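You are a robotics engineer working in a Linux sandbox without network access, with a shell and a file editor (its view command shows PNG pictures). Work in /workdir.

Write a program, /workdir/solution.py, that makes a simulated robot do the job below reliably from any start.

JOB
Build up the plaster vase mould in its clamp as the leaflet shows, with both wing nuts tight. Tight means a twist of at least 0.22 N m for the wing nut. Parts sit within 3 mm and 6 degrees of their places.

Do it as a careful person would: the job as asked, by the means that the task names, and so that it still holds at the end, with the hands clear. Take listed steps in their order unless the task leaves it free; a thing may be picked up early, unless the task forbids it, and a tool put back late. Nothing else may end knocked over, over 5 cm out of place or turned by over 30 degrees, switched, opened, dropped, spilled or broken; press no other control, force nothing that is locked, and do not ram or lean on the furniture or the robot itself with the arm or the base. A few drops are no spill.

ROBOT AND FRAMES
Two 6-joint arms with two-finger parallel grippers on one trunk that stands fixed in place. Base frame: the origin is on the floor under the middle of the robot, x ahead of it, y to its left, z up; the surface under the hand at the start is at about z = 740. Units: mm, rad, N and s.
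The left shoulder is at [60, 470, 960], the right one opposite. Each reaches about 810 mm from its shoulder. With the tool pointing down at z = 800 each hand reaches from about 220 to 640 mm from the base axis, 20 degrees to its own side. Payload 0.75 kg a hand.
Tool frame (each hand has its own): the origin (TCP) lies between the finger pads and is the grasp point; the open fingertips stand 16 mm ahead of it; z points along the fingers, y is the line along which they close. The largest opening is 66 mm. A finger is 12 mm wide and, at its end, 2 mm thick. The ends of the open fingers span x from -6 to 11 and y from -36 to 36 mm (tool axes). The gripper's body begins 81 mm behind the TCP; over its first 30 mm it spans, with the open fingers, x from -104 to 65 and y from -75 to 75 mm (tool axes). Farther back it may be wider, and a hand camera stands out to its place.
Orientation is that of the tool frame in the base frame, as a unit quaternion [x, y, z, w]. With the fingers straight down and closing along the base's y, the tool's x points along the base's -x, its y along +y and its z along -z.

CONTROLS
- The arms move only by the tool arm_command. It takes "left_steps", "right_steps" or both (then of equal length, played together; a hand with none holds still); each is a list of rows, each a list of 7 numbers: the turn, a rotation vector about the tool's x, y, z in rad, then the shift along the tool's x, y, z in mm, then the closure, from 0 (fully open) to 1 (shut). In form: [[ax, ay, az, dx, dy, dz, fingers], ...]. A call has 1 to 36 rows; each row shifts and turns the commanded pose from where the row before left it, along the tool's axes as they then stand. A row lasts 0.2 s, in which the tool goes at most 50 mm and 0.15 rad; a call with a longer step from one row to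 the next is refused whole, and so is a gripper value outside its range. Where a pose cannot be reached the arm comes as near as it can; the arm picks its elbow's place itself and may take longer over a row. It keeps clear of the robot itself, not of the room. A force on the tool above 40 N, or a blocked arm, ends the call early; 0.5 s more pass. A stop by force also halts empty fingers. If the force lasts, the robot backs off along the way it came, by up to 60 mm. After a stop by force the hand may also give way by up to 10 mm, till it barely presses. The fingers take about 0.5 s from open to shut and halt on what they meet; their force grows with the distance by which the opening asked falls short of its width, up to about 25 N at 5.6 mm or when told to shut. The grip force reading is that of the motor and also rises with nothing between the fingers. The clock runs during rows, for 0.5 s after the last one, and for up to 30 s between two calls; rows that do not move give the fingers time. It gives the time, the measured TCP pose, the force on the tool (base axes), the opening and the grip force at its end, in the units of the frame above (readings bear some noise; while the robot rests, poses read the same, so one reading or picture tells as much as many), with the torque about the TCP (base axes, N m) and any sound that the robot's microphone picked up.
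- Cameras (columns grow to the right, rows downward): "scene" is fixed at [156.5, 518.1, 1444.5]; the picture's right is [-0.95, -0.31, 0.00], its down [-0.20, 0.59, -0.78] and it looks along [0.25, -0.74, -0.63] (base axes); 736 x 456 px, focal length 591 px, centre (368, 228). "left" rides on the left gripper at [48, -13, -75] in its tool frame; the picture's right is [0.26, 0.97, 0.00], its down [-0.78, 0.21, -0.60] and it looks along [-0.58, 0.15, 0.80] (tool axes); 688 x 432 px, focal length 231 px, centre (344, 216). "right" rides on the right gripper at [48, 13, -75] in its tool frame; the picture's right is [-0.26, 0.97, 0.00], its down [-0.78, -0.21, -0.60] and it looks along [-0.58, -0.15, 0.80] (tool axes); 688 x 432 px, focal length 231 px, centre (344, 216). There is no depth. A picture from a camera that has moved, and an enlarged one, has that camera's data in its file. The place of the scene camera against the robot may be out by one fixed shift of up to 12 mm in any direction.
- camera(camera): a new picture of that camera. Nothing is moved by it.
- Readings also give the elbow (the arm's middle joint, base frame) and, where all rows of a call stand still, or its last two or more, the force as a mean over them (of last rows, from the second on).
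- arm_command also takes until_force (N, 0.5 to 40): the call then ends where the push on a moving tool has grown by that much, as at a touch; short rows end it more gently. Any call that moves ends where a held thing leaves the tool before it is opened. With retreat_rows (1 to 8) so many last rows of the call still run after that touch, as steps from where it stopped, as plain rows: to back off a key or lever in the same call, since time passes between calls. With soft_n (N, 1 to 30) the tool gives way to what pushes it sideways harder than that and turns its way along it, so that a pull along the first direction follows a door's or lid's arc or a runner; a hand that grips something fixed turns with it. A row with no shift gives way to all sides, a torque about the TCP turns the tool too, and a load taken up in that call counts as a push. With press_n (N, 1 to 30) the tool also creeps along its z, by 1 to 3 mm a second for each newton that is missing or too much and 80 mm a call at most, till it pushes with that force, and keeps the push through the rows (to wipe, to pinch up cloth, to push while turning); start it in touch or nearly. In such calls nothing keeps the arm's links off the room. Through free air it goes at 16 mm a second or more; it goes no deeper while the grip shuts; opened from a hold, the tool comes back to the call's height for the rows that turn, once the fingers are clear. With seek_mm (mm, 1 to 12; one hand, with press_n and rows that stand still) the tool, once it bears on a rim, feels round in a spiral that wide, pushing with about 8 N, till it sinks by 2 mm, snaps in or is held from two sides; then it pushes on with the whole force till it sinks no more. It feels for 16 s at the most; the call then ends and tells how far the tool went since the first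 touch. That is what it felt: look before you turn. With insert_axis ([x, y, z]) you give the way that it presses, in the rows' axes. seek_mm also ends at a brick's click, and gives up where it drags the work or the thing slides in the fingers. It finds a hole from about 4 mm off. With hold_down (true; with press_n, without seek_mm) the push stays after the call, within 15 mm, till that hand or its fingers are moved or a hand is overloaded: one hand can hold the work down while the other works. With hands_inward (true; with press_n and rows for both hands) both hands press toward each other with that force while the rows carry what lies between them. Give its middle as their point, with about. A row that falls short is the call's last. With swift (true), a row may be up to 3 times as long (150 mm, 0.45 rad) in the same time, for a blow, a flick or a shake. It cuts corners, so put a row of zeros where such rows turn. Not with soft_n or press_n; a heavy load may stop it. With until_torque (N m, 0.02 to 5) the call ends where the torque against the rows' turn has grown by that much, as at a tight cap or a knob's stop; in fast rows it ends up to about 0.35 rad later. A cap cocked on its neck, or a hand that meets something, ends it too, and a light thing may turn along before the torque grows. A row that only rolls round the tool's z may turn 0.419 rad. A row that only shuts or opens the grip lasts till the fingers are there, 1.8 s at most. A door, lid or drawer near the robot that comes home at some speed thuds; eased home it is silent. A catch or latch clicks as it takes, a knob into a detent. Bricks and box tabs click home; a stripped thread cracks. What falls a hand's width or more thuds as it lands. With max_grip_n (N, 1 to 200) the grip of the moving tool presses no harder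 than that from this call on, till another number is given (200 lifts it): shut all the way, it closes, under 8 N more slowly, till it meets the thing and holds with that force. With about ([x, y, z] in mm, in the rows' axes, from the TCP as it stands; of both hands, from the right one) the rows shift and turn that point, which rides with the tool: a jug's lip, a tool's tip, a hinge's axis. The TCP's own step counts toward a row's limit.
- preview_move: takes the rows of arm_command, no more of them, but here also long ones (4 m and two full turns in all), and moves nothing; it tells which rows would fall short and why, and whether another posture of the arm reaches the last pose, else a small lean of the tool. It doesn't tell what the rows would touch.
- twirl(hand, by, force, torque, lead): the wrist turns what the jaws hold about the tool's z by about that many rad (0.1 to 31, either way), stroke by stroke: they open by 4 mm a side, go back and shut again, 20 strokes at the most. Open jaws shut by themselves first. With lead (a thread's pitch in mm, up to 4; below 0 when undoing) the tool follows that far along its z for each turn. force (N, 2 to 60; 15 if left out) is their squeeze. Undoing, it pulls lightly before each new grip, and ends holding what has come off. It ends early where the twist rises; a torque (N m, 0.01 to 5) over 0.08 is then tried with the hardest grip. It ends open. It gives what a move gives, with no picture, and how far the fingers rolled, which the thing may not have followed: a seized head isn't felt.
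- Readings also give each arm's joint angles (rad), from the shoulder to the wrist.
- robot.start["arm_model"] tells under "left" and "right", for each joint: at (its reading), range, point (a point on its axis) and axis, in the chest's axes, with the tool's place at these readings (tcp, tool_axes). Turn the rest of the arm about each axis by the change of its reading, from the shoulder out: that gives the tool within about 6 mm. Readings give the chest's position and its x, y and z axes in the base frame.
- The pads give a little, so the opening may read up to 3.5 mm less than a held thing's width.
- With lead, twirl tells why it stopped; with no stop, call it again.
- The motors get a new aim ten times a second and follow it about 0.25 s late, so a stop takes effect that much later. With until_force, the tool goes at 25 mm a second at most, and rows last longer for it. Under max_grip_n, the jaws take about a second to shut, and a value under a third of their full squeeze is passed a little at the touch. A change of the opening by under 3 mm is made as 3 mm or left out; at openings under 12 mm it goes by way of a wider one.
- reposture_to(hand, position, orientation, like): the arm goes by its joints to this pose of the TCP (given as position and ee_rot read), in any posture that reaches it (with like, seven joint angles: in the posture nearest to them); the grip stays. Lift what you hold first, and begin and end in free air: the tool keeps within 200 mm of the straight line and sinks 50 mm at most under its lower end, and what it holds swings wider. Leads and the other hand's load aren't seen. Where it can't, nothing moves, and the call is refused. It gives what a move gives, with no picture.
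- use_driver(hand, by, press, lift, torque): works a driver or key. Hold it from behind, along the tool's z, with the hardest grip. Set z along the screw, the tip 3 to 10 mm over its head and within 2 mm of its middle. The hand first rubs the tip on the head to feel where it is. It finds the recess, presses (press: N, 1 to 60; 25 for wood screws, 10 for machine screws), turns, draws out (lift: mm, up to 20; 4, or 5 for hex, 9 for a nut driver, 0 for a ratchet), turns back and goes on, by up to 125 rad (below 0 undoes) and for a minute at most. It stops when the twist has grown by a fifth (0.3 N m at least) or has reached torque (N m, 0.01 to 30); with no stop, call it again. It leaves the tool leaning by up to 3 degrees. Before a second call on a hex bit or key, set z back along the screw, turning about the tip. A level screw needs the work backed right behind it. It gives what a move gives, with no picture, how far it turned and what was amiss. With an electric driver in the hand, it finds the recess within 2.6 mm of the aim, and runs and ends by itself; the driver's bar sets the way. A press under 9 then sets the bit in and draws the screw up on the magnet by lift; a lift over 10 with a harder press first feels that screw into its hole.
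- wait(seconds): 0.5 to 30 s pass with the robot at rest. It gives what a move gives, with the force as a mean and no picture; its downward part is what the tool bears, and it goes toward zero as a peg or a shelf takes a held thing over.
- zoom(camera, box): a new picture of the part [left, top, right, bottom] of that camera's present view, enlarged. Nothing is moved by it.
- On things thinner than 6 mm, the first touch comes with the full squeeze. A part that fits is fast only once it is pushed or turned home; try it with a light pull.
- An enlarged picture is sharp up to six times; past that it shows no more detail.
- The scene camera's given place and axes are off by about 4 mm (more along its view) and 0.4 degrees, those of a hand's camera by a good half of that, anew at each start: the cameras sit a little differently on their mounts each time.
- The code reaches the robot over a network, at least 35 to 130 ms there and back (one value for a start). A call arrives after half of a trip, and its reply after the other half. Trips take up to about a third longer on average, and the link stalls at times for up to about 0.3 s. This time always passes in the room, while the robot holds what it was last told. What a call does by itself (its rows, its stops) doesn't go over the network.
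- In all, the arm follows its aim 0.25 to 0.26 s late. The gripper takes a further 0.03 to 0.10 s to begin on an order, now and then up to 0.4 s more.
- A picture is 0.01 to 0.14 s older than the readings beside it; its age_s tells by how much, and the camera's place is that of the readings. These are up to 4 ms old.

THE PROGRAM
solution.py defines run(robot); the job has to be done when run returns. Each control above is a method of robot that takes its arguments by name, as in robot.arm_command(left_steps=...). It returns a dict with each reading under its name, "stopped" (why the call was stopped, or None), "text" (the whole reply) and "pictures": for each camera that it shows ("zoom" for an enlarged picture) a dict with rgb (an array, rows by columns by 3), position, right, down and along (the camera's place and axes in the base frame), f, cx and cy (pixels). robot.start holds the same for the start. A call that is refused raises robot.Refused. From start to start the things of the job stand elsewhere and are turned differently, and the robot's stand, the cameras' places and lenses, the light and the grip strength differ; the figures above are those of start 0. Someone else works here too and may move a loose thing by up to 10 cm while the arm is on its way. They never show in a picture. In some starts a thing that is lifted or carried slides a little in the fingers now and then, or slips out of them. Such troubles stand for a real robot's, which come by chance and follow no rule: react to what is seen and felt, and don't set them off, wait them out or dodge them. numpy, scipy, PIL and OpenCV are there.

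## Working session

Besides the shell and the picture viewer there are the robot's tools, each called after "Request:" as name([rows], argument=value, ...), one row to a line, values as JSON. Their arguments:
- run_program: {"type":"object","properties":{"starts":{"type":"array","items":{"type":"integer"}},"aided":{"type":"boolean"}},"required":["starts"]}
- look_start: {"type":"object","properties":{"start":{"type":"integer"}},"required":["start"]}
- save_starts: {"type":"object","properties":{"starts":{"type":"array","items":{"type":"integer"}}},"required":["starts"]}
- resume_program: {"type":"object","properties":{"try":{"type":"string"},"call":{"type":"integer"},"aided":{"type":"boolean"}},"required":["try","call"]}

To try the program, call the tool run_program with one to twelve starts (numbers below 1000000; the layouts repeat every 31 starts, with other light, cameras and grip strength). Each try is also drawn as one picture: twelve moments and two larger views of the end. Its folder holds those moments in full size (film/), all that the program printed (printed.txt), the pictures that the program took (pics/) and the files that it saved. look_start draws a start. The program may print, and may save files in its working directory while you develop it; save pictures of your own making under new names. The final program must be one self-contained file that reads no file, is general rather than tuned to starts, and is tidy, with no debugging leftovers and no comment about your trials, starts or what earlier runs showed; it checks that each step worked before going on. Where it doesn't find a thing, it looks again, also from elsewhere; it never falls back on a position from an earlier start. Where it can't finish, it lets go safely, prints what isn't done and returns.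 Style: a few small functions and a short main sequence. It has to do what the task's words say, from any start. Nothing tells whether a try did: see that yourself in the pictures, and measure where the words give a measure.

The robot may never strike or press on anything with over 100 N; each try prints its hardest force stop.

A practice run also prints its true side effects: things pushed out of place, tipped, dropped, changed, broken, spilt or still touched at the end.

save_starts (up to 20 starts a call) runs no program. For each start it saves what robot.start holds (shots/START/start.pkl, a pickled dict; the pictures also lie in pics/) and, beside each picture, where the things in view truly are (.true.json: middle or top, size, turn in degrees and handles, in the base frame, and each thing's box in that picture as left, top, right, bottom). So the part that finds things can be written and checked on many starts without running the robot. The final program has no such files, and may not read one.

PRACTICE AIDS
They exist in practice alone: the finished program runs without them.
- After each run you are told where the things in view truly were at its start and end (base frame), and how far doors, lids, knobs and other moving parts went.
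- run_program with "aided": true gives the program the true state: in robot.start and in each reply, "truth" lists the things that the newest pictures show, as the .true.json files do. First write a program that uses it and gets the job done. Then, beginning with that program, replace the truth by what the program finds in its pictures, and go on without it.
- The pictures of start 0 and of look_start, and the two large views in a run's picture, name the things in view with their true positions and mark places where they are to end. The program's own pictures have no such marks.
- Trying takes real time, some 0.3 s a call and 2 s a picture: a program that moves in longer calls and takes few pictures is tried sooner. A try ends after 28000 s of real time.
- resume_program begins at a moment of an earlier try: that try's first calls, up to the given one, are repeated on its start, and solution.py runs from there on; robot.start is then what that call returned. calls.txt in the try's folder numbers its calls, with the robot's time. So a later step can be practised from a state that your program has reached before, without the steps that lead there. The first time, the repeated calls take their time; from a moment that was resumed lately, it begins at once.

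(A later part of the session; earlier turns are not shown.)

Request:
run_program(starts=[0,4,9,11,13,18], aided=true)

```text
start 0: the program ran to its end; ended at 694 s after 307 calls; force stops 0; side effects: none; picture: runs/020_start0/film.png
truly, at the start (base frame, mm): plaster foot piece middle [536.0, -338.0, 754.0], turned -92.0 degrees; plaster mould half middle [522.0, 110.0, 780.0], turned -50.0 degrees; plaster mould half middle [486.0, 21.0, 780.0], turned 177.0 degrees; mould band middle [322.0, -350.0, 748.0], turned 98.0 degrees; plaster pouring collar middle [341.0, 78.0, 754.0], turned 76.0 degrees; clamp bar middle [258.0, -137.0, 747.0], turned -95.0 degrees; wing nut middle [332.0, 0.0, 748.0], turned 118.0 degrees; wing nut middle [550.0, -73.0, 748.0], turned -128.0 degrees; firing rod middle [355.0, 211.0, 763.0], turned 0.0 degrees; drilled post middle [495.0, 250.0, 838.0], turned -90.0 degrees; firing rod middle [355.0, 251.0, 763.0], turned 0.0 degrees; mould leaflet middle [695.0, -187.0, 873.0], turned -91.0 degrees; firing rod middle [355.0, 291.0, 763.0], turned 0.0 degrees; rod rest middle [400.0, 250.0, 753.0], turned -90.0 degrees
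truly, at the end (base frame, mm): plaster foot piece middle [441.0, -129.0, 772.0], turned 90.0 degrees; plaster mould half middle [460.0, -129.0, 816.0], turned -90.0 degrees; plaster mould half middle [423.0, -129.0, 816.0], turned 90.0 degrees; mould band middle [442.0, -128.0, 829.0], turned -90.0 degrees; plaster pouring collar middle [443.0, -128.0, 863.0], turned 148.0 degrees; clamp bar middle [258.0, -137.0, 747.0], turned -95.0 degrees; wing nut middle [332.0, 0.0, 748.0], turned 118.0 degrees; wing nut middle [237.0, 33.0, 748.0], turned -30.0 degrees; mould leaflet middle [695.0, -187.0, 873.0], turned -91.0 degrees; firing rod middle [355.0, 291.0, 763.0], turned 0.0 degrees; firing rod middle [355.0, 251.0, 763.0], turned 0.0 degrees; square foot middle [420.0, 410.0, 759.0], turned -90.0 degrees; firing rod middle [355.0, 211.0, 763.0], turned 0.0 degrees; drilled post middle [495.0, 250.0, 838.0], turned -90.0 degrees; rod rest middle [400.0, 250.0, 753.0], turned -90.0 degrees; bead board middle [400.0, 580.0, 746.0], turned -90.0 degrees
truly, parts that move: brown post carton left top flap turns from 90 (shut) to 0 (open) degrees: 0 at the start, 0 to 0 on the way, 0 at the end
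troubles[-1] if troubles else 'no way found'}")
<run_path>.Trouble: found no way to move the collar

start 4: the program ran to its end; ended at 63 s after 21 calls; force stops 0; side effects: none; picture: runs/020_start4/film.png
truly, at the start (base frame, mm): plaster foot piece middle [475.0, -231.0, 754.0], turned -108.0 degrees; plaster mould half middle [472.0, 143.0, 780.0], turned 57.0 degrees; plaster mould half middle [374.0, 211.0, 780.0], turned 92.0 degrees; mould band middle [312.0, -245.0, 748.0], turned -96.0 degrees; plaster pouring collar middle [555.0, 240.0, 754.0], turned 178.0 degrees; clamp bar middle [253.0, 58.0, 747.0], turned -85.0 degrees; wing nut middle [388.0, 119.0, 748.0], turned -155.0 degrees; wing nut middle [299.0, -102.0, 748.0], turned 115.0 degrees; firing rod middle [355.0, 310.0, 763.0], turned 0.0 degrees; drilled post middle [495.0, 350.0, 838.0], turned -90.0 degrees; firing rod middle [355.0, 350.0, 763.0], turned 0.0 degrees; firing rod middle [355.0, 390.0, 763.0], turned 0.0 degrees; rod rest middle [400.0, 350.0, 753.0], turned -90.0 degrees
truly, at the end (base frame, mm): plaster foot piece middle [475.0, -231.0, 754.0], turned -108.0 degrees; plaster mould half middle [472.0, 143.0, 780.0], turned 57.0 degrees; plaster mould half middle [374.0, 211.0, 780.0], turned 92.0 degrees; mould band middle [312.0, -245.0, 748.0], turned -96.0 degrees; plaster pouring collar middle [555.0, 240.0, 754.0], turned 178.0 degrees; clamp bar middle [253.0, 58.0, 747.0], turned -85.0 degrees; wing nut middle [388.0, 119.0, 748.0], turned -155.0 degrees; wing nut middle [299.0, -102.0, 748.0], turned 115.0 degrees; drilled post middle [495.0, 350.0, 838.0], turned -90.0 degrees; firing rod middle [355.0, 310.0, 763.0], turned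 0.0 degrees; firing rod middle [355.0, 350.0, 763.0], turned 0.0 degrees; rod rest middle [400.0, 350.0, 753.0], turned -90.0 degrees; firing rod middle [355.0, 390.0, 763.0], turned 0.0 degrees; carton leaflet middle [711.0, 360.0, 873.0], turned 90.0 degrees; square foot middle [420.0, 510.0, 759.0], turned -90.0 degrees; mould leaflet middle [661.0, -86.0, 873.0], turned -88.0 degrees
solution.py:1475: RuntimeWarning: invalid value encountered in arccos
  traced('pick', lambda w, a, t, g: '%s %s w%g lean %d tw %d at %s' % (a.side, t.name, g.width, np.arccos(-entry(w, t, g)[2, 2]) / DEG, g.twist / DEG, rel(w, t)), lambda r, w, a, t, g: 'in hand vs plan ' + fmt(vector(g.pose @ t.pose)))
~~~~~~~~~~~~~~~~~~~~~~~~~~~~~~~~~~~~~~~~~~~~~~~~~~~
ValueError: cannot convert float NaN to integer

start 9: the program ran to its end; ended at 334 s after 107 calls; force stops 0; side effects: none; picture: runs/020_start9/film.png
truly, at the start (base frame, mm): plaster foot piece middle [509.0, -202.0, 754.0], turned 83.0 degrees; plaster mould half middle [515.0, 197.0, 780.0], turned -39.0 degrees; plaster mould half middle [524.0, 287.0, 780.0], turned 3.0 degrees; mould band middle [301.0, -195.0, 748.0], turned 69.0 degrees; plaster pouring collar middle [360.0, 208.0, 754.0], turned -23.0 degrees; clamp bar middle [266.0, 0.0, 747.0], turned -92.0 degrees; wing nut middle [331.0, 129.0, 748.0], turned 4.0 degrees; wing nut middle [335.0, 282.0, 748.0], turned 126.0 degrees; drilled post middle [495.0, 400.0, 838.0], turned -90.0 degrees; firing rod middle [355.0, 361.0, 763.0], turned 0.0 degrees; firing rod middle [355.0, 401.0, 763.0], turned 0.0 degrees; firing rod middle [355.0, 441.0, 763.0], turned 0.0 degrees; rod rest middle [400.0, 400.0, 753.0], turned -90.0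 degrees; mould leaflet middle [698.0, -27.0, 873.0], turned -90.0 degrees; square foot middle [420.0, 560.0, 759.0], turned -90.0 degrees; carton leaflet middle [711.0, 410.0, 873.0], turned 90.0 degrees
truly, at the end (base frame, mm): plaster foot piece middle [228.0, 128.0, 754.0], turned -164.0 degrees; plaster mould half middle [515.0, 197.0, 780.0], turned -39.0 degrees; plaster mould half middle [524.0, 287.0, 780.0], turned 3.0 degrees; mould band middle [301.0, -195.0, 748.0], turned 69.0 degrees; plaster pouring collar middle [360.0, 208.0, 754.0], turned -23.0 degrees; clamp bar middle [270.0, -27.0, 747.0], turned -90.0 degrees; wing nut middle [331.0, 129.0, 748.0], turned 4.0 degrees; wing nut middle [335.0, 282.0, 748.0], turned 126.0 degrees; firing rod middle [355.0, 361.0, 763.0], turned 0.0 degrees; firing rod middle [355.0, 401.0, 763.0], turned 0.0 degrees; rod rest middle [400.0, 400.0, 753.0], turned -90.0 degrees; firing rod middle [355.0, 441.0, 763.0], turned 0.0 degrees; drilled post middle [495.0, 400.0, 838.0], turned -90.0 degrees; square foot middle [420.0, 560.0, 759.0], turned -90.0 degrees
ped in row 9 (right hand): the held thing left the tool; the commanded pose is now the measured one

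start 11: the program ran to its end; ended at 513 s after 230 calls; force stops 0; side effects: none; picture: runs/020_start11/film.png
truly, at the start (base frame, mm): plaster foot piece middle [500.0, -226.0, 754.0], turned -127.0 degrees; plaster mould half middle [444.0, 186.0, 780.0], turned -54.0 degrees; plaster mould half middle [535.0, -44.0, 780.0], turned 76.0 degrees; mould band middle [343.0, -219.0, 748.0], turned 94.0 degrees; plaster pouring collar middle [306.0, 157.0, 754.0], turned 11.0 degrees; clamp bar middle [255.0, -26.0, 747.0], turned -84.0 degrees; wing nut middle [302.0, 229.0, 748.0], turned 74.0 degrees; wing nut middle [244.0, -253.0, 748.0], turned -103.0 degrees; drilled post middle [495.0, 350.0, 838.0], turned -90.0 degrees; firing rod middle [355.0, 311.0, 763.0], turned 0.0 degrees; firing rod middle [355.0, 351.0, 763.0], turned 0.0 degrees; rod rest middle [400.0, 350.0, 753.0], turned -90.0 degrees; firing rod middle [355.0, 391.0, 763.0], turned 0.0 degrees; mould leaflet middle [689.0, -85.0, 873.0], turned -90.0 degrees; square foot middle [420.0, 510.0, 759.0], turned -90.0 degrees; carton leaflet middle [711.0, 360.0, 873.0], turned 90.0 degrees
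truly, at the end (base frame, mm): plaster foot piece middle [441.0, -30.0, 772.0], turned -90.0 degrees; plaster mould half middle [423.0, -29.0, 816.0], turned 90.0 degrees; plaster mould half middle [459.0, -29.0, 816.0], turned -90.0 degrees; mould band middle [441.0, -29.0, 829.0], turned -90.0 degrees; plaster pouring collar middle [440.0, -29.0, 863.0], turned -79.0 degrees; clamp bar middle [255.0, -26.0, 747.0], turned -84.0 degrees; wing nut middle [302.0, 229.0, 748.0], turned 74.0 degrees; wing nut middle [244.0, -253.0, 748.0], turned -103.0 degrees; mould leaflet middle [689.0, -85.0, 873.0], turned -90.0 degrees; firing rod middle [355.0, 311.0, 763.0], turned 0.0 degrees; drilled post middle [495.0, 350.0, 838.0], turned -90.0 degrees; rod rest middle [400.0, 350.0, 753.0], turned -90.0 degrees; firing rod middle [355.0, 351.0, 763.0], turned 0.0 degrees
troubles[-1] if troubles else 'no way found'}")
<run_path>.Trouble: found no way to move the collar

start 13: the program ran to its end; ended at 118 s after 37 calls; force stops 0; side effects: none; picture: runs/020_start13/film.png
truly, at the start (base frame, mm): plaster foot piece middle [508.0, -225.0, 754.0], turned 72.0 degrees; plaster mould half middle [580.0, 16.0, 780.0], turned -96.0 degrees; plaster mould half middle [414.0, 200.0, 780.0], turned -82.0 degrees; mould band middle [345.0, -203.0, 748.0], turned -97.0 degrees; plaster pouring collar middle [295.0, 161.0, 754.0], turned 57.0 degrees; clamp bar middle [296.0, -16.0, 747.0], turned -104.0 degrees; wing nut middle [587.0, -118.0, 748.0], turned 173.0 degrees; wing nut middle [362.0, -296.0, 748.0], turned 153.0 degrees; firing rod middle [355.0, 310.0, 763.0], turned 0.0 degrees; drilled post middle [495.0, 350.0, 838.0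], turned -90.0 degrees; firing rod middle [355.0, 350.0, 763.0], turned 0.0 degrees; rod rest middle [400.0, 350.0, 753.0], turned -90.0 degrees; firing rod middle [355.0, 390.0, 763.0], turned 0.0 degrees
truly, at the end (base frame, mm): plaster foot piece middle [508.0, -225.0, 754.0], turned 72.0 degrees; plaster mould half middle [580.0, 16.0, 780.0], turned -96.0 degrees; plaster mould half middle [414.0, 200.0, 780.0], turned -82.0 degrees; mould band middle [345.0, -203.0, 748.0], turned -97.0 degrees; plaster pouring collar middle [295.0, 161.0, 754.0], turned 57.0 degrees; clamp bar middle [296.0, -16.0, 747.0], turned -104.0 degrees; wing nut middle [587.0, -118.0, 748.0], turned 173.0 degrees; wing nut middle [362.0, -296.0, 748.0], turned 153.0 degrees; mould leaflet middle [737.0, -86.0, 873.0], turned -87.0 degrees; firing rod middle [355.0, 390.0, 763.0], turned 0.0 degrees; firing rod middle [355.0, 350.0, 763.0], turned 0.0 degrees; firing rod middle [355.0, 310.0, 763.0], turned 0.0 degrees; drilled post middle [495.0, 350.0, 838.0], turned -90.0 degrees; rod rest middle [400.0, 350.0, 753.0], turned -90.0 degrees; square foot middle [420.0, 510.0, 759.0], turned -90.0 degrees
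solution.py:1475: RuntimeWarning: invalid value encountered in arccos
  traced('pick', lambda w, a, t, g: '%s %s w%g lean %d tw %d at %s' % (a.side, t.name, g.width, np.arccos(-entry(w, t, g)[2, 2]) / DEG, g.twist / DEG, rel(w, t)), lambda r, w, a, t, g: 'in hand vs plan ' + fmt(vector(g.pose @ t.pose)))
~~~~~~~~~~~~~~~~~~~~~~~~~~~~~~~~~~~~~~~~~~~~~~~~~~~
ValueError: cannot convert float NaN to integer

start 18: the program ran to its end; ended at 948 s after 427 calls; force stops 0; side effects: none; picture: runs/020_start18/film.png
truly, at the start (base frame, mm): plaster foot piece middle [473.0, -347.0, 754.0], turned -180.0 degrees; plaster mould half middle [539.0, 79.0, 780.0], turned 140.0 degrees; plaster mould half middle [398.0, 50.0, 780.0], turned -85.0 degrees; mould band middle [292.0, -297.0, 748.0], turned -83.0 degrees; plaster pouring collar middle [559.0, -119.0, 754.0], turned -9.0 degrees; clamp bar middle [258.0, -58.0, 747.0], turned -97.0 degrees; wing nut middle [308.0, -200.0, 748.0], turned 60.0 degrees; wing nut middle [334.0, 110.0, 748.0], turned -108.0 degrees; firing rod middle [355.0, 210.0, 763.0], turned 0.0 degrees; drilled post middle [495.0, 250.0, 838.0], turned -90.0 degrees; firing rod middle [355.0, 250.0, 763.0], turned 0.0 degrees; rod rest middle [400.0, 250.0, 753.0], turned -90.0 degrees; firing rod middle [355.0, 290.0, 763.0], turned 0.0 degrees
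truly, at the end (base frame, mm): plaster foot piece middle [441.0, -129.0, 772.0], turned -90.0 degrees; plaster mould half middle [460.0, -129.0, 816.0], turned -90.0 degrees; plaster mould half middle [423.0, -129.0, 816.0], turned 90.0 degrees; mould band middle [442.0, -128.0, 829.0], turned 90.0 degrees; plaster pouring collar middle [441.0, -129.0, 863.0], turned 22.0 degrees; clamp bar middle [439.0, -129.0, 885.0], turned 90.0 degrees; wing nut middle [598.0, -341.0, 750.0], turned 119.0 degrees; wing nut middle [334.0, 110.0, 748.0], turned -108.0 degrees; mould leaflet middle [704.0, -191.0, 873.0], turned -90.0 degrees; firing rod middle [355.0, 250.0, 763.0], turned 0.0 degrees; square foot middle [420.0, 410.0, 759.0], turned -90.0 degrees; firing rod middle [355.0, 210.0, 763.0], turned 0.0 degrees; rod rest middle [400.0, 250.0, 753.0], turned -90.0 degrees; bead board middle [400.0, 580.0, 746.0], turned -90.0 degrees
truly, parts that move: brown post carton left top flap turns from 90 (shut) to 0 (open) degrees: 0 at the start, 0 to 0 on the way, 0 at the end
oubles[-1] if troubles else 'no way found'}")
<run_path>.Trouble: found no way to move the wing nut
```

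```bash
cd /workdir; cat /tmp/p1.txt /tmp/p2.txt; for s in 0 11; do echo == $s; grep -nE "BRING|TROUBLE|misfit|STOPPED|TEXT|plan|PICK|release" runs/020_start$s/log.txt | cut -c1-260; done
```

```text
15 136 |fo FAIL[('r', 165, 25.0, 'fing-band', 0, 0.4), ('l', 0, -99, '')]|mo l25t-14/25|mo l15/15|ba r25/25|co l21/21|ba l24/24|wi r42/48T r16/16 sr12|wi l42/48T l12/12 sl8 27
16 146 |fo FAIL[('r', 153, 25.0, 'fing-band', 0, 3.6), ('l', 0, -99, '')]|*wi FAIL[('r', 9, 0.4, 'fing-fence', 35, 2.5), ('l', 7, -3.1, 'body-foot piece', 35, 3.2)]|mo l0/0|mo l0/0|ba l10/10|co l7/7|ba l4/4|wi FAIL[('r', 9, -2.0, 'fing-fence', 42, 3.3), ('l', 7, -17.4, 'body-bar', 42, 3.2)] sr14|wi r21h/45A l34/12 sl0 17
19 136 |fo FAIL[('r', 160, 25.0, 'fing-band', 0, 0.8), ('l', 0, -99, '')]|mo l30t-29/30|mo l15/15|ba l20/20|co l21/21|ba l24/24|wi r42/48T r16/16 sr12|wi r0h/45A l33/12 sl8 26
1 136 |fo r7/7|*wi r21H/21L|mo FAIL[('r', 0, -99, ''), ('l', 35, 25.0, 'body-clamp', 30, 1.1)]|mo l0/0T r30/30|ba r10/10|co r21/21|ba r12/12|wi r0h/0L l0h/45A r33/12 sr2|wi l0h/45A r33/12T l28/28 sl22 41
17 163 |fo r7/7|mo FAIL[('r', 0, -99, ''), ('l', 4, -24.3, 'body-fence', 35, 2.8)]|mo l10/10T r10/10|ba r10/10|co r42/42|ba r16/16|wi r0h/0L l0h/45A r33/12 sr4|wi l0h/45A r33/12T r28/28 sr22 37
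== 0
41: 22 BRING foot piece t91
42: 22   plan right goal final w36 lean 0 t93
43: 22 PICK right foot piece w36 lean 0 tw 0 at [-208.7  -96.1   -0.     0.    -0.    -2.5] t93
55: 34   pick in hand vs plan [-0.3  0.7 -0.4  0.4 -0.5 -0.1]
56: 34   plan right goal final w36 lean 0 t129
71: 49   release fo[  -0.4   -0.2   19.2   -0.    -0.1 -179.8]
72: 49   misfit foot piece [0.5 1.2 0.2]
74: 49 BRING wing nut t166
75: 49   plan right table give w11 lean 21 t168
76: 49 PICK right wing nut w11 lean 20 tw 0 at [  51.6 -118.7    8.3   36.7  105.3  105.2] t168
87: 58   pick in hand vs plan [-2.1  0.3 -0.4  2.5  0.6  1. ]
88: 58   plan right table give w11 lean 22 t186
98: 66   release fo[  -0.4   -0.2   19.2   -0.1   -0.1 -179.8]
100: 66 BRING mould half t219
101: 66   plan left table final w28 lean 15 t220
102: 66 PICK left mould half w28 lean 14 tw 0 at [ 228.8  -68.9   -0.4   -0.1    0.1 -139.2] t220
114: 78   pick in hand vs plan [ 1.2  0.   1.2  1.3 -0.2  0.6]
115: 78   plan left table final w28 lean 14 t252
125: 86   release fo[  -0.5   -0.6   18.6   -0.6   -0.1 -179.9]
126: 86   plan right goal final w28 lean 9 t277
127: 86 PICK right mould half w28 lean 10 tw 0 at [218.2 196.6   0.2   0.   -0.1 -60.1] t277
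139: 98   pick in hand vs plan [ 1.4 -0.5  3.5  0.3 -1.3 -1.1]
140: 98   plan right goal final w28 lean 8 t305
157:118   release fo[  -0.7   -0.7   18.6   -0.7   -0.1 -179.8] mo[   0.    -1.3   36.6   -0.1   -0.5 -179.9]
158:118   misfit mould half [1.  0.6 0.3]
160:118 BRING mould half t349
161:118   plan left table final w28 lean 25 t350
162:118 PICK left mould half w28 lean 24 tw -29 at [169.7 -46.6   0.2   0.   -0.1  87.1] t350
175:131   pick in hand vs plan [-6.1 -2.5  0.   1.1  3.2 18.5]
176:131   plan left table final w28 lean 21 t384
186:139   release fo[  -0.6   -0.7   18.5   -0.6   -0.  -179.8] mo[  0.   -1.   36.5   0.3  -0.1 179.9]
187:139   plan right goal final w28 lean 14 t411
188:139 PICK right mould half w28 lean 14 tw 0 at [218.8 199.2   0.4   0.    0.  -60.9] t411
200:151   pick in hand vs plan [ 7.6 -1.1 -0.   0.2 -4.2  4.6]
201:151   plan right goal final w28 lean 10 t445
239:197 TROUBLE the mould half does not go into its place
240:197   plan right table final w28 lean 12 t564
250:205   release fo[  -0.2   -0.7   18.8   -0.4    0.  -179.9] mo[ -0.   -1.1  36.9   0.5   0.1 179.9]
251:205   plan right goal final w28 lean 0 t599
252:205 PICK right mould half w28 lean 0 tw 0 at [-199.9   32.9    0.    -0.2   -0.1 -150. ] t599
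263:215   pick in hand vs plan [-2.2 -4.3  1.1 -2.2  1.9 -0.6]
264:215   plan right goal final w28 lean 2 t619
281:229   release fo[  -0.2   -0.7   18.7   -0.4    0.  -179.9] mo[ 0.9 -0.8 36.3  0.2 -0.4 -0.2] mo[  0.2  -1.2  37.1   0.4   0.2 179.8]
282:229   misfit mould half [1.  0.3 0.5]
284:229 BRING band t661
285:229   plan right goal final w11.5 lean 10 t661
286:229 PICK right band w11.5 lean 10 tw 0 at [-218.1  118.8   -0.2   -0.2    0.4 -172.7] t661
297:238   pick in hand vs plan [-0.4 -0.   0.  -0.6 -2.1 -0.7]
298:238   plan right goal final w11.5 lean 9 t682
310:248 TROUBLE the band does not show in the fingers
311:248   plan right table final w11.5 lean 9 t724
321:256   release fo[  -0.1   -0.7   18.7   -0.3    0.  -179.9] mo[ 1.1 -1.3 36.3 -0.  -0.6 -0.2] mo[  0.2  -1.2  37.1   0.4   0.1 179.8]
322:256   plan right goal final w11.5 lean 10 t757
323:256 PICK right band w11.5 lean 10 tw 0 at [-199.4  157.     0.1   -0.2    0.7 -120.1] t757
334:265   pick in hand vs plan [-1.  -0.9  0.5 -0.6 -1.6 -1.2]
335:265   plan right goal final w11.5 lean 9 t774
357:284   release ba[ 0.4 -2.5 81.2 -2.7  1.4  0.2] fo[  -0.1   -0.7   18.6   -0.2    0.  -179.9] mo[ 1.2 -1.4 36.3 -0.  -0.5  0.1] mo[  0.2  -1.3  36.9   0.4   0.1 179.9]
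358:284   misfit band [1.2 0.7 3. ]
360:284 BRING collar t835
361:284   plan right goal final w54 lean 13 t836
362:284 PICK right collar w54 lean 14 tw 0 at [207.9  99.3  -0.   -0.6  -0.1  -8.7] t836
373:294   pick in hand vs plan [-1.  -0.   1.4 -0.5  1.7  1.2]
374:294   plan right goal final w54 lean 15 t861
389:307   release ba[-0.1 -2.  81.1 -3.9  0.2 -0.1] fo[  -0.1   -0.7   18.6   -0.2    0.  -179.9] mo[ 1.2 -1.4 36.4 -0.  -0.4  0. ] mo[  0.2  -1.4  36.9   0.4   0.1 179.9] co[  3.   -2.3 108.2   0.1  -0.7  59.5]
390:307   misfit collar [2.4 2.8 0.6]
391:307 TROUBLE the collar does not sit right
392:307 TROUBLE found no way to move the collar
393:307 TROUBLE found no way to move the collar
394:307 TROUBLE found no way to move the collar
395:307 TROUBLE found no way to move the collar
396:307 TROUBLE found no way to move the collar
== 11
41: 21 BRING foot piece t102
42: 21   plan right goal final w36 lean 0 t106
43: 21 PICK right foot piece w36 lean 0 tw 0 at [-196.   -60.     0.    -0.     0.   142.2] t106
55: 32   pick in hand vs plan [-0.2  0.3  0.8 -0.8 -0.3 -0.2]
56: 32   plan right goal final w36 lean 0 t145
72: 49   release fo[ -0.8   1.   19.2   0.   -0.8 180. ]
73: 49   misfit foot piece [1.3 1.2 0.5]
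75: 49 BRING mould half t180
76: 49   plan right table final w28 lean 19 t181
77: 49 PICK right mould half w28 lean 20 tw 0 at [ -18.7 -112.8    0.1   -0.1   -0.1  -13.9] t181
88: 59   pick in hand vs plan [12.2 -1.4 -0.1 -0.1 -8.2  3.7]
89: 59   plan right table final w28 lean 11 t199
99: 67   release fo[  -1.1    0.8   18.8    0.2    0.6 -180. ]
100: 67   plan right goal final w28 lean 14 t226
101: 67 PICK right mould half w28 lean 14 tw 0 at [-197.    -5.9    0.3    0.     0.2  179.4] t226
112: 77   pick in hand vs plan [-9.7 -1.2 -0.2 -0.3  6.3 -2.3]
113: 77   plan right goal final w28 lean 8 t247
138:107   release fo[  -0.7    0.8   18.7    0.3    0.5 -180. ] mo[   0.2    1.    36.7    0.2   -0.5 -179.5]
139:107   misfit mould half [0.9 0.7 0.6]
141:107 BRING mould half t313
142:107   plan left goal final w28 lean 19 t313
143:107 PICK left mould half w28 lean 19 tw 0 at [ 205.4   10.1   -0.1   -0.1   -0.1 -144.2] t313
155:119   pick in hand vs plan [-11.8  -1.2  -0.9   0.    7.7  -5.2]
156:119   plan left goal final w28 lean 12 t344
182:142   release fo[  -0.8    0.8   18.8    0.2    0.5 -180. ] mo[   0.2    0.9   37.2    0.2   -0.3 -179.5] mo[ 1.6  0.2 36.3  0.4 -1.8 -0.5]
183:142   misfit mould half [2.5 0.3 1.9]
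185:142 BRING band t419
186:142   plan right goal final w11.5 lean 9 t419
187:142 PICK right band w11.5 lean 10 tw 0 at [-189.5   97.2   -0.3    0.4    0.     4.1] t419
199:154   pick in hand vs plan [-0.3 -0.3  0.4  0.7  1.8  0. ]
200:154   plan right goal final w11.5 lean 9 t453
221:173 TROUBLE the band does not show in the fingers
222:173   plan right table final w11.5 lean 8 t522
232:181   release fo[  -0.8    0.7   18.7    0.2    0.4 -180. ] mo[   0.3    0.9   37.2    0.1   -0.3 -179.5] mo[ 1.1 -0.9 36.6 -0.1 -1.4 -0.3]
233:181   plan right goal final w11.5 lean 9 t551
234:181 PICK right band w11.5 lean 10 tw 0 at [-199.8   77.7   -0.3    0.3   -0.1    0. ] t551
245:190   pick in hand vs plan [ 0.1 -1.1  0.9  0.5  0.9 -0.6]
246:190   plan right goal final w11.5 lean 9 t566
262:203   release ba[  0.   -2.   82.1  -1.3   5.1 179.6] fo[  -0.8    0.7   18.7    0.2    0.4 -180. ] mo[   0.2    0.8   37.     0.1   -0.2 -179.6] mo[ 1.3 -0.7 36.6  0.1 -1.2 -0.3]
263:203   misfit band [2.1 1.6 3.4]
265:203 BRING collar t611
266:203   plan left goal final w54 lean 20 t612
267:203 PICK left collar w54 lean 20 tw 0 at [187.6 134.   -0.1   0.2  -0.1 -15. ] t612
279:215   pick in hand vs plan [-0.1  0.4  0.4  0.4 -0.1  1.1]
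280:215   plan left goal final w54 lean 21 t643
295:230   release ba[  0.8  -2.2  83.2  -2.3   3.9 179.7] fo[  -0.8    0.7   18.8    0.2    0.3 -180. ] mo[   0.4    0.5   37.3    0.2   -0.3 -179.7] mo[ 1.4 -0.7 36.6  0.  -1.  -0.3] co[   0.2   -0.1  108.4   -0.1    0.1 -105.4]
296:230   misfit collar [0.7 2.6 0.1]
297:230 TROUBLE the collar does not sit right
298:230 TROUBLE found no way to move the collar
299:230 TROUBLE found no way to move the collar
300:230 TROUBLE found no way to move the collar
301:230 TROUBLE found no way to move the collar
302:230 TROUBLE found no way to move the collar
```

```bash
cd /workdir && echo == 9; tail -60 runs/020_start9/log.txt | cut -c1-220; echo == 18; grep -nE "BRING|TROUBLE|misfit|STOPPED|TEXT|plan|PICK" runs/020_start18/log.txt | cut -c1-200
```

```text
== 9
 69 look r fo!20 mo94 co90 dtool [-2.2  0.9  0.1 -0.3  0.2  0.1] dheld[-0.  0.  0. -0.  0. -0.]
 70 look r fo54 mo92 co93 dtool [-0.1 -0.1  0.  -0.  -0.  -0. ] dheld[ -0.6 -17.   -3.8 -32.8   6.2  11.3]
 71   move  miss [ -0.8  61.5 -28.4   0.1   1.7   1. ] F [12.7 17.4 -1.2]
 74 TEXT right hand out of reach, approached as far as the arm can: row 1 (row 1: the arm would meet the robot's body; short by 4.0 mm and 0.0 rad)
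 74   trim False [  2.1  43.9 -32.9  -3.2   2.2  -1.6]
 75 STOPPED arm_command stopped in row 4 (right hand): the held thing left the tool; the commanded pose is now the measured one
 75 TROUBLE the right arm was stopped: stopped in row 4 (right hand): the held thing left the tool; the commanded pose is now the measured one
 76   grip 66 -> 65.0 0.1N
 77   move  miss [19.4 15.  27.8  5.3 -2.2 -1.2] F [-1.5 -6.7  2.8]
 77 SURVEY  t283
 79   travel [ 3.2 -4.1  5.6 -1.7 -1.6 -0.6]
 80 look r fi99 cl90 ba99 mo81 mo95 co96 wi96 wi95 dtool [ 0.3 -0.8  0.7  0.4  0.1  0. ] 
 82   travel [ 0.  -0.7 -7.  -2.   0.6 -0.2]
 83 look r fi100 cl94 ba100 ba98 mo91 mo84 co89 wi88 wi91 dtool [ 1.6  0.4 -1.1  0.1 -0.   0. ] 
 84   travel [ 1.8 -1.8  5.7 -0.7 -1.1  0. ]
 85 look r fi98 cl98 ba100 ba100 mo93 mo90 dtool [-0.9 -0.8 -0.4  0.   0.1 -0.1] 
 86   travel [-0.7  2.  -0.9  0.   0.4  0.3]
 87 look r fi100 cl99 ba98 ba92 co96 wi93 wi94 dtool [-0.2  0.4  0.6  0.  -0.1  0.1] 
 89   travel [ 0.5  6.8 -4.2 -0.7  0.5  0.3]
 90   travel [ 3.4  1.2  6.5 -0.7 -0.8  0.5]
 91 look l fi97 cl96 ba87 mo92 co94 wi100 wi93 dtool [-0.7 -0.2 -0.7  0.1 -0.1 -0.2] 
 92   travel [ 0.1  0.1  3.3 -0.7 -0.4 -0.2]
 93 look l fi100 cl85 mo84 mo92 co100 wi98 wi98 dtool [ 0.2 -0.3  0.7 -0.1  0.2 -0. ] 
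 93   search foot piece 0.56
 93   locate foot piece True [118.3 214.2  -0.2   0.    0.1 108.6]
 93   plan right goal final w36 lean 41 t333
 93 PICK right foot piece w36 lean 42 tw 0 at [118.3 214.2  -0.2   0.    0.1 108.6] t333
 94   travel [-0.   0.4 -4.   1.   1.1 -0.2]
 96   travel [15.9 -4.6  5.2  0.7 -0.  -1.6]
 97 look r fi94 ba99 fo79 wi96 dtool [-1.  -0.3 -0.4 -0.2 -0.4  0.1] 
 98   move  miss [ 9.8 -5.4  0.2  0.3 -0.1 -1.1] F [1.4 1.  2. ]
 99 look r fi94 ba99 fo75 wi98 dtool [ 0.  -0.1 -0.3 -0.  -0.   0.1] 
100   move  miss [ 5.1 -0.8 -0.8 -0.1 -0.2 -0.3] F [-3.5 -9.   3. ]
101   trim True [-1.1 -0.2  0.1 -0.1  0.5 -0.2]
102   move  miss [-0.7 -1.3 -1.5 -0.3  0.3 -0.1] F [ -5.7 -10.5   4.3]
103   grip 0 -> 35.0 25.9N
104   move  miss [ 3.5  8.  28.1  2.3 -0.4 -0.4] F [  9.1  16.8 -12.2]
105 look r ba83 fo63 dtool [ 0.2 -0.7  0.1  0.  -0.1  0.1] dheld[-2.2 -1.  -0.6 -1.   1.7 -1.2]
105   pick in hand vs plan [-0.9  0.1 -2.1 -0.8  1.3 -1.3]
105   plan right goal final w36 lean 41 t364
105 INSERT  t364
106 STOPPED arm_command stopped in row 6 (right hand): the arm was blocked; the commanded pose is now the measured one
106 TROUBLE the right arm was stopped: stopped in row 6 (right hand): the arm was blocked; the commanded pose is now the measured one
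106   plan right table final w36 lean 41 t372
106 SET_DOWN  t372
107 STOPPED arm_command stopped in row 9 (right hand): the held thing left the tool; the commanded pose is now the measured one
107 TROUBLE the right arm was stopped: stopped in row 9 (right hand): the held thing left the tool; the commanded pose is now the measured one
107 Traceback (most recent call last):
  File "solution.py", line 1497, in run
    build(w); log('DONE t%d' % (time.time() - Dbg.t0)); print('DONE')
    ~~~~~^^^
  File "solution.py", line 1402, in build
    bring(world, *jobs[0])
    ~~~~~^^^^^^^^^^^^^^^^^
  File "solution.py", line 1468, in g
    r = f(*a, **k); s = after(r, *a, **k)
  File "solution.py", line 1306, in bring
    raise Trouble(f"{troubles[-1] if troubles else 'no way found'}")
<run_path>.Trouble: the right arm was stopped: stopped in row 9 (right hand): the held thing left the tool; the commanded pose is now the measured one

== 18
41: 22 BRING foot piece t106
42: 22   plan right goal final w36 lean 7 t111
43: 22 PICK right foot piece w36 lean 7 tw 0 at [-216.7  -34.2   -0.     0.    -0.    90.9] t111
55: 33   pick in hand vs plan [-1.   1.   0.2 -0.1  0.3  0.3]
56: 33   plan right goal final w36 lean 6 t148
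72: 45   misfit foot piece [0.9 0.5 0.4]
74: 45 BRING collar t177
75: 45   plan right table final w54 lean 14 t179
76: 45 PICK right collar w54 lean 14 tw 0 at [  11.  -118.6    0.1   -0.     0.2  177.6] t179
87: 54   pick in hand vs plan [-0.2  1.1  1.3  0.4 -0.7  2.4]
88: 54   plan right table final w54 lean 14 t197
100: 62 BRING mould half t220
101: 62   plan left table final w28 lean 25 t221
102: 62 PICK left mould half w28 lean 24 tw 0 at [ 224.8 -110.6    0.4    0.1   -0.1   50.5] t221
114: 74   pick in hand vs plan [-2.  -1.3  1.3 -0.2  0.8 -2.3]
115: 74   plan left table final w28 lean 24 t252
126: 82   plan right goal final w28 lean 10 t280
127: 82 PICK right mould half w28 lean 9 tw 0 at [221.1 195.8   0.3   0.3   0.  -60.1] t280
139: 94   pick in hand vs plan [ 6.8 -1.7  0.6 -0.2 -4.7  2.5]
140: 94   plan right goal final w28 lean 5 t310
154:112 TEXT right hand out of reach, approached as far as the arm can: row 1 (row 1: the arm can't take that pose from this posture; short by 0.0 mm and 0.052 rad)
159:114   misfit mould half [1.5 0.6 0.5]
161:114 BRING mould half t356
162:114   plan right goal final w28 lean 15 t356
163:114 PICK right mould half w28 lean 15 tw 0 at [ 173.3   67.8   -0.3    0.3   -0.1 -173.6] t356
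168:117 TROUBLE the mould half is not where it was
169:117   plan right goal final w28 lean 15 t369
170:117 PICK right mould half w28 lean 14 tw -14 at [ 178.2   59.5    0.2    0.1   -0.  -175.2] t369
182:128 TROUBLE the fingers missed the mould half
183:128   plan right goal final w28 lean 15 t387
184:128 PICK right mould half w28 lean 15 tw -14 at [ 178.5   60.4    0.5    0.2   -0.1 -175.8] t387
196:138   pick in hand vs plan [-5.8 -2.5  0.6  0.1  3.9 11.7]
197:138   plan right goal final w28 lean 11 t404
215:155   misfit mould half [1.8 0.  1.4]
217:155 BRING band t456
218:155   plan right goal final w11.5 lean 9 t456
219:155 PICK right band w11.5 lean 10 tw 0 at [-169.4  148.2   -0.8    0.2    0.1 -173.4] t456
230:168   pick in hand vs plan [-0.4 -7.4  2.  -1.4 -1.5 -0.6]
231:168   plan right goal final w11.5 lean 8 t481
250:186 TROUBLE the band does not show in the fingers
251:186   plan right table final w11.5 lean 7 t536
262:195   plan right goal final w11.5 lean 9 t567
263:195 PICK right band w11.5 lean 10 tw 0 at [-199.7  116.7   -0.8    0.4    0.5 -179.4] t567
274:205   pick in hand vs plan [ 0.4 -2.5  0.5 -0.7 -2.   0.1]
275:205   plan right goal final w11.5 lean 9 t583
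287:216 TROUBLE the band does not show in the fingers
288:216   plan right table final w11.5 lean 9 t623
299:225   plan right goal final w11.5 lean 9 t654
300:225 PICK right band w11.5 lean 10 tw 0 at [-157.2  202.    -0.6    0.1    0.1 -149.9] t654
311:235   pick in hand vs plan [-1.4 -3.5  1.4 -0.8 -1.3 -1.7]
312:235   plan right goal final w11.5 lean 9 t669
324:246 TROUBLE the band does not show in the fingers
325:246   plan right table final w11.5 lean 9 t708
336:255   plan right goal final w11.5 lean 9 t747
337:255 PICK right band w11.5 lean 10 tw 0 at [-154.7  200.1   -0.6    0.2    0.  -149.9] t747
348:266   pick in hand vs plan [-0.5 -2.2  1.3 -0.6 -1.5 -0.8]
349:266   plan right goal final w11.5 lean 9 t769
361:277 TROUBLE the band does not show in the fingers
362:277   plan right table final w11.5 lean 9 t813
373:286   plan right goal final w11.5 lean 9 t846
374:286 PICK right band w11.5 lean 10 tw 0 at [-155.8  201.8   -0.6   -0.     0.2 -120.1] t846
385:296   pick in hand vs plan [-0.8 -4.1  0.7 -1.3 -1.3 -0.9]
386:296   plan right goal final w11.5 lean 8 t866
402:310   misfit band [1.5 1.4 3.6]
404:310 BRING collar t916
405:310   plan right goal final w54 lean 6 t917
406:310 PICK right collar w54 lean 6 tw 0 at [ 10.7 117.1  -0.3   0.1  -0.2 119. ] t917
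417:322   pick in hand vs plan [ 1.9 -2.1  1.  -0.6  0.4  0.6]
418:322   plan right goal final w54 lean 7 t948
434:335   misfit collar [0.5 2.3 0.7]
436:335 BRING bar t992
437:335   plan right goal final w46 lean 0 t992
438:335 PICK right bar w46 lean 0 tw 0 at [ 72.5 182.2  -0.2   0.3  -0.1  -7.2] t992
449:345   pick in hand vs plan [-1.   0.1  1.5  0.5 -0.3 -0.3]
450:345   plan right goal final w46 lean 0 t1017
466:361   misfit bar [1.  1.5 0.6]
468:361 BRING wing nut t1065
469:361   plan right table give w11 lean 0 t1078
470:361 PICK right wing nut w11 lean 0 tw 0 at [-64.6 141.3   8.   87.9 -23.  -22.8] t1078
481:372   pick in hand vs plan [ -0.2   4.5  -0.3   0.6  -1.  -18.6]
482:372   plan right table give w11 lean 18 t1127
493:379   plan left air give w11 lean 46 t1168
494:379 PICK left wing nut w11 lean 3 tw 0 at [ 59.2 205.1   8.   86.3  46.7  70.6] t1168
506:391   pick in hand vs plan [ 0.2  1.3 -0.1  0.3 -0.2  6.7]
507:391   plan left air give w11 lean 48 t1211
510:394   plan right goal final w38 lean 3 t1239
511:394 PICK right wing nut w38 lean 40 tw 0 at [127.  117.5 203.4  34.1 -35.7 -85.2] t1239
525:410   pick in hand vs plan [ 0.5  1.7  0.7 -0.8 -1.9 -5.8]
526:410   plan right goal final w38 lean 3 t1297
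540:424 TEXT heard: thud
547:427 TROUBLE the wing nut is not where it was
548:427 TROUBLE found no way to move the wing nut
549:427 TROUBLE found no way to move the wing nut
550:427 TROUBLE found no way to move the wing nut
551:427 TROUBLE found no way to move the wing nut
552:427 TROUBLE found no way to move the wing nut
```

```bash
cd /workdir && sed -n 41,100p runs/020_start9/log.txt | cut -c1-200; echo; sed -n 469,550p runs/020_start18/log.txt | cut -c1-200
```

```text
 21 BRING foot piece t92
 21   plan right goal final w36 lean 41 t97
 21 PICK right foot piece w36 lean 42 tw 0 at [-222.4  -69.6    0.     0.     0.    -6.6] t97
 22   travel [ 3.5 -1.2 -2.3  1.   1.   0.1]
 24   travel [ 4.5 -5.1  4.5 -0.2  0.3 -0.6]
 25 look r fi99 cl100 ba94 fo87 dtool [ 1.8 -1.1  0.6  0.  -1.  -0.7] 
 26   move  miss [ 1.6 -1.7  2.3 -0.  -0.3  0.2] F [-5.6 -5.   1.7]
 27 look r fi100 fo76 dtool [ 0.1 -0.3  0.2  0.1  0.3  0. ] 
 28   move  miss [ 1.1 -1.   1.3  0.  -0.  -0.2] F [-5.5 -4.1  4.2]
 28   trim True [ 1.1 -1.   1.3  0.  -0.  -0.2]
 29   move  miss [-0.7 -1.3 -0.3 -0.1  0.1 -0.1] F [-6.8 -4.3  4.6]
 30   grip 0 -> 35.0 26.0N
 31   move  miss [ 2.4  2.3  9.7  0.3 -0.9  0.8] F [  7.4   6.5 -11.9]
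 32 look r fo67 dtool [ 0.  0. -0. -0.  0.  0.] dheld[ 1.2  0.4  0.6  2.4 -1.4  1.2]
 32   pick in hand vs plan [-0.2  0.9  0.3  2.5 -1.4  1.1]
 32   plan right goal final w36 lean 44 t135
 32 INSERT  t135
 33 STOPPED arm_command stopped in row 6 (right hand): the arm was blocked; the commanded pose is now the measured one
 33 TROUBLE the right arm was stopped: stopped in row 6 (right hand): the arm was blocked; the commanded pose is now the measured one
 33   plan right table final w36 lean 44 t141
 33 SET_DOWN  t141
 34 STOPPED arm_command stopped in row 5 (right hand): the held thing left the tool; the commanded pose is now the measured one
 34 TROUBLE the right arm was stopped: stopped in row 5 (right hand): the held thing left the tool; the commanded pose is now the measured one
 35   grip 66 -> 65.5 0.0N
 36   move  miss [-0.2  0.4 -4.   0.3  0.9 -0.4] F [ 0.5 -0.1 -4.4]
 36 SURVEY  t151
 37   travel [-0.1  1.9 -2.1  0.4  0.1 -0.4]
 38 look r fi95 cl97 ba99 mo87 mo90 co98 wi100 dtool [ 0.1 -0.2 -0.5  0.2 -0.   0.1] 
 39   travel [-0.2  0.6 -3.1 -0.3  0.5 -0.3]
 40 look r fi99 cl92 ba99 ba96 mo92 dtool [ 1.2 -0.   0.  -0.  -0.   0.2] 
 41   travel [-1.5 -1.1  0.1 -0.4 -0.2 -0.1]
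 42 look r fi100 cl90 co84 wi82 dtool [-0.2 -0.3 -0.2  0.1  0.2 -0.1] 
 43   travel [-1.5  0.1 -0.3 -0.1  0.5  0.3]
 44 look r fi100 cl97 ba100 ba93 mo90 mo91 co89 wi95 wi90 dtool [-0.  -0.2  0.1  0.2  0.1 -0.1] 
 45   travel [ 2.1  1.2 -1.3 -1.1  0.8  0. ]
 47   travel [ 0.9  0.8 11.  -1.4 -0.2  0. ]
 48 look l fi99 cl92 ba100 mo86 mo89 co90 wi94 wi84 dtool [-0.2  0.6  1.2  0.1  0.1  0.1] 
 49   travel [ 0.9  0.9 -1.   0.2  0.1 -0. ]
 50 look l fi100 cl92 ba98 mo96 mo89 co91 wi97 wi97 dtool [ 1.  -0.7 -0.2  0.1  0.1 -0.1] 
 51   travel [-0.9 -0.2  4.  -0.3 -0.5  0.4]
 52 look l fi100 cl97 mo89 mo94 co97 wi96 dtool [-1.4  0.2 -0.   0.  -0.1 -0. ] 
 53   travel [-1.5 -0.6 -1.4  0.3  0.2 -0.1]
 54 look l fi99 cl96 ba94 ba94 mo93 mo90 co100 wi91 wi98 dtool [ 0.1 -0.9 -0.2  0.1 -0.   0.1] 
 54   search foot piece 0.58
 54   locate foot piece True [-225.9  -41.     0.2   -0.     0.     1.4]
 54   plan right goal final w36 lean 41 t208
 54 PICK right foot piece w36 lean 42 tw 0 at [-225.9  -41.     0.2   -0.     0.     1.4] t208
 55   travel [ 0.8 -3.6 -3.5  0.4  1.3 -0. ]
 57   travel [ 0.7 -3.   3.   0.2  0.5 -0.2]
 58 look r fi93 fo76 dtool [-0.2  0.3  0.8 -0.2  0.  -0.1] 
 59   move  miss [ 0.8  0.3  1.1  0.1  0.2 -0.2] F [-0.9  0.9  2.9]
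 60 look r fi97 fo79 dtool [ 0.1 -0.1 -0.  -0.1 -0.1 -0. ] 
 61   move  miss [ 0.2 -0.3  0.6  0.4 -0.1 -0.3] F [-6.  -5.2  3.5]
 61   trim True [ 0.2 -0.3  0.6  0.4 -0.1 -0.3]
 62   move  miss [-0.4 -1.9 -0.2  0.1 -0.   0.1] F [-5.2 -4.8  4.5]
 63   grip 0 -> 35.3 26.2N
 64   move  miss [ 2.5  4.   9.8  0.3 -0.8  0.6] F [  7.    5.8 -11.2]
 65 look r fo63 dtool [-0.   0.  -0.1  0.   0.  -0. ] dheld[ 0.7 -0.1  1.1 -1.1 -1.1  0.5]
 65   pick in hand vs plan [-1.2  0.3  0.9 -1.1 -1.2  0.6]
 65   plan right table final w36 lean 41 t234

361   plan right table give w11 lean 0 t1078
361 PICK right wing nut w11 lean 0 tw 0 at [-64.6 141.3   8.   87.9 -23.  -22.8] t1078
363   travel [-7.5 -8.6  3.7  0.3  0.2  0. ]
364 look r fi100 cl97 ba69 fo97 mo100 wi97 dtool [-0.6 -0.5 -0.1 -0.1 -0.3  0.2] 
365   move  miss [-7.7 -9.6  3.4 -0.4  0.   0.3] F [1.3 2.1 3.6]
366 look r fi100 cl97 wi90 dtool [ 0.3 -0.1 -0.1 -0.  -0.2  0.1] 
367   move  miss [-7.9 -8.5  2.4 -0.4  0.7 -0.1] F [1.3 1.1 3.3]
368   trim True [-0.4 -1.4 -0.2 -0.2  0.1  0.3]
369   move  miss [-1.3 -2.   3.4  0.2 -0.2 -0.3] F [-6.2 -5.9  6.1]
370   grip 0 -> 11.4 33.3N
371   move  miss [-1.7 -1.7 -2.3 -0.5  0.5  0.2] F [-0.3 -0.2 -5.5]
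372 look r cl95 fo86 mo100 wi98 dtool [-0.   0.1 -0.3 -0.  -0.1  0.1] dheld[  2.1   1.1  -0.1   0.7  -0.7 -18.9]
372   pick in hand vs plan [ -0.2   4.5  -0.3   0.6  -1.  -18.6]
372   plan right table give w11 lean 18 t1127
372 SET_DOWN  t1127
373   travel [ 3.  -0.7 -3.7 -0.5 -0.7 -1.4]
374 look r wi93 dtool [-0.  -0.3  1.1 -0.5 -0.4  0.1] dheld[ 0.5 -0.2  0.  -0.   0.   0.9]
375   move  miss [-0.5 -0.6 -1.4 -0.3 -0.1 -0.8] F [-0.3 -1.7  2.3]
375   trim True [-0.4 -0.6 -1.4 -0.3 -0.1 -0.8]
376   move touch miss [ 0.7 -0.8 -2.1  0.  -0.1 -0. ] F [-1.9 -7.1  8.8]
377   grip 23.4 -> 23.4 0.7N
378   move  miss [-0.1  1.3 -0.4 -0.   0.4  0. ] F [ 1.5  3.  -4.3]
379 look r fi91 wi98 dtool [-0.6  0.7 -0.4  0.   0.  -0. ] 
379   release ba[   0.6    0.9  138.5   -0.    -0.9 -179.9] ba[ 1.7 -2.4 81.5 -2.1  1.1 -0.2] fo[   0.6   -0.6   18.3   -0.1   -0.1 -180. ] mo[   0.8   -2.2   36.4   -0.2   -0.8 -179.7] mo[ 1.4 -0.8 3
379   plan left air give w11 lean 46 t1168
379 PICK left wing nut w11 lean 3 tw 0 at [ 59.2 205.1   8.   86.3  46.7  70.6] t1168
381   travel [15.2 11.8 -1.8 -0.8  1.4  0.9]
383   travel [ 3.6  1.4  6.9 -0.8  0.5  0.2]
384 look l fi99 wi95 dtool [ 0.4 -0.5 -0.  -0.  -0.  -0. ] 
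385   move  miss [ 0.9 -0.1  2.4 -0.4  0.3 -0.1] F [-0.6  1.8  1.8]
386 look l fi99 wi96 dtool [ 0.1 -0.1  0.5 -0.1 -0.   0. ] 
387   move  miss [ 0.4  0.4  0.2  0.   0.  -0.1] F [-0.1 -2.   1.8]
387   trim True [ 0.4  0.4  0.2  0.   0.  -0.1]
388   move  miss [-0.3 -1.   0.6 -0.2  0.1 -0.1] F [ 0.9 -2.4  2.8]
389   grip 0 -> 10.9 32.8N
390   move  miss [ 0.7 -2.1  5.7 -0.7 -0.4  0.2] F [-1.   1.4 -5.4]
391 look l wi95 dtool [ 0. -0. -0.  0. -0. -0.] dheld[-0.   0.8  1.   0.1 -0.   6.6]
391   pick in hand vs plan [ 0.2  1.3 -0.1  0.3 -0.2  6.7]
391   plan left air give w11 lean 48 t1211
393   travel [-0.3  0.  -2.   0.4  0.  -0.3]
394 look l cl88 wi95 wi98 dtool [ 0.1  0.6 -1.   0.1 -0.2 -0.1] dheld[-0.1  0.8 -0.1 -0.  -1.   0.4]
394   plan right goal final w38 lean 3 t1239
394 PICK right wing nut w38 lean 40 tw 0 at [127.  117.5 203.4  34.1 -35.7 -85.2] t1239
396   travel [13.6 -1.7 -2.7 -1.1 -0.5 -1.5]
397 look r fi96 ba100 wi83 wi93 dtool [0.1 1.1 0.9 0.2 0.  0.1] 
398   move  miss [ 4.3 -3.2 -2.5 -1.3 -0.1 -1. ] F [0.5 0.6 3.6]
399 look r fi92 ba100 wi72 wi88 dtool [ 0.7  0.2 -0.3  0.1  0.  -0. ] 
400   move  miss [ 3.  -4.8 -2.9 -1.1 -0.4 -1. ] F [-1.8 -1.2  2.4]
402   trim True [-0.5 -0.  -0.5 -0.3 -0.8 -0.5]
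403   move  miss [ 1.  -0.8  0.3 -0.3 -0.2 -0.5] F [-3.7 -4.5  0.3]
404   grip 0 -> 37.0 32.7N
405   grip 20.9 -> 20.8 0.1N
406   move  miss [ 1.7 -1.9 -0.3 -0.   0.1 -0. ] F [-0.3 -0.4 -3.6]
408   travel [ 2.7 -2.  -2.2  1.7  1.1 -0.3]
409   move  miss [ 4.5  2.6  3.8  0.3 -0.5 -0.1] F [ 0.2  0.5 -5.1]
410 look r ba100 wi89 wi86 dtool [ 0.  -0.1 -0.3 -0.   0.1  0. ] dheld[-0.6  2.  -0.1 -0.5 -1.4 -5.6]
410   pick in hand vs plan [ 0.5  1.7  0.7 -0.8 -1.9 -5.8]
410   plan right goal final w38 lean 3 t1297
410 INSERT  t1297
412   travel [-11.    9.   -1.7   1.3   2.4   3.4]
413 look r cl97 ba100 ba94 wi97 dtool [ 0.9  1.   0.6 -0.   0.1  0.1] dheld[ 0.   0.2 -0.7 -0.3  0.2 -0.2]
414   move  miss [-6.5  5.5 -1.1  1.2  1.1  2.6] F [-0.7 -1.4  1.9]
415 look r cl97 ba100 ba95 wi97 dtool [-0.1 -0.1  0.3 -0.1  0.1 -0.1] dheld[-0.   0.2 -0.7 -0.5  0.2  0. ]
416   move  miss [-4.4  3.3 -1.1  0.8  1.   2.3] F [1.7 0.6 3.5]
419   trim True [-0.2  0.3  0.4  0.2  0.3 -0.1]
420 look r cl99 ba98 ba83 mo92 wi99 dtool [-0.2  0.  -0.4 -0.   0.   0. ] dheld[ 0.1  0.2 -0.4 -0.2 -0.  -0. ]
421   move touch miss [-3.5  0.  -4.   0.   0.7  1.5] F [-1.3 -1.2  8.4]
422 look r cl100 ba100 ba89 mo100 wi95 dtool [ 0.2  0.1 -0.2 -0.  -0.  -0. ] dheld[ 0.2  0.3 -0.6 -0.5 -0.4 -0. ]
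422   insert [-82.4  -3.2 159.6  -0.5  -0.1 103.5]
422 START_THREAD  t1326
423   start_thread [-85.3  -6.2 159.8  -1.    0.8  42.1]
424 TEXT heard: thud
424   grip 48.6 -> 48.6 0.1N
425   move  miss [1.9 4.4 0.9 0.5 0.3 1.8] F [-1.2 -0.2 -4.5]
426 look r fi100 cl96 ba95 ba95 fo100 mo96 wi!29 wi97 dtool [-0.3  0.4  1.4  0.  -0.1  0.1] 
427 look r fi99 cl97 ba94 ba95 fo100 mo90 wi!37 wi95 dtool [-0.1 -0.1 -0.3 -0.   0.  -0. ] 
427   search wing nut 0.46
427   locate wing nut True [-210.1 -158.5   -0.5   -0.1   -0.1   31.5]
427 TROUBLE the wing nut is not where it was
427 TROUBLE found no way to move the wing nut
427 TROUBLE found no way to move the wing nut
427 TROUBLE found no way to move the wing nut
```

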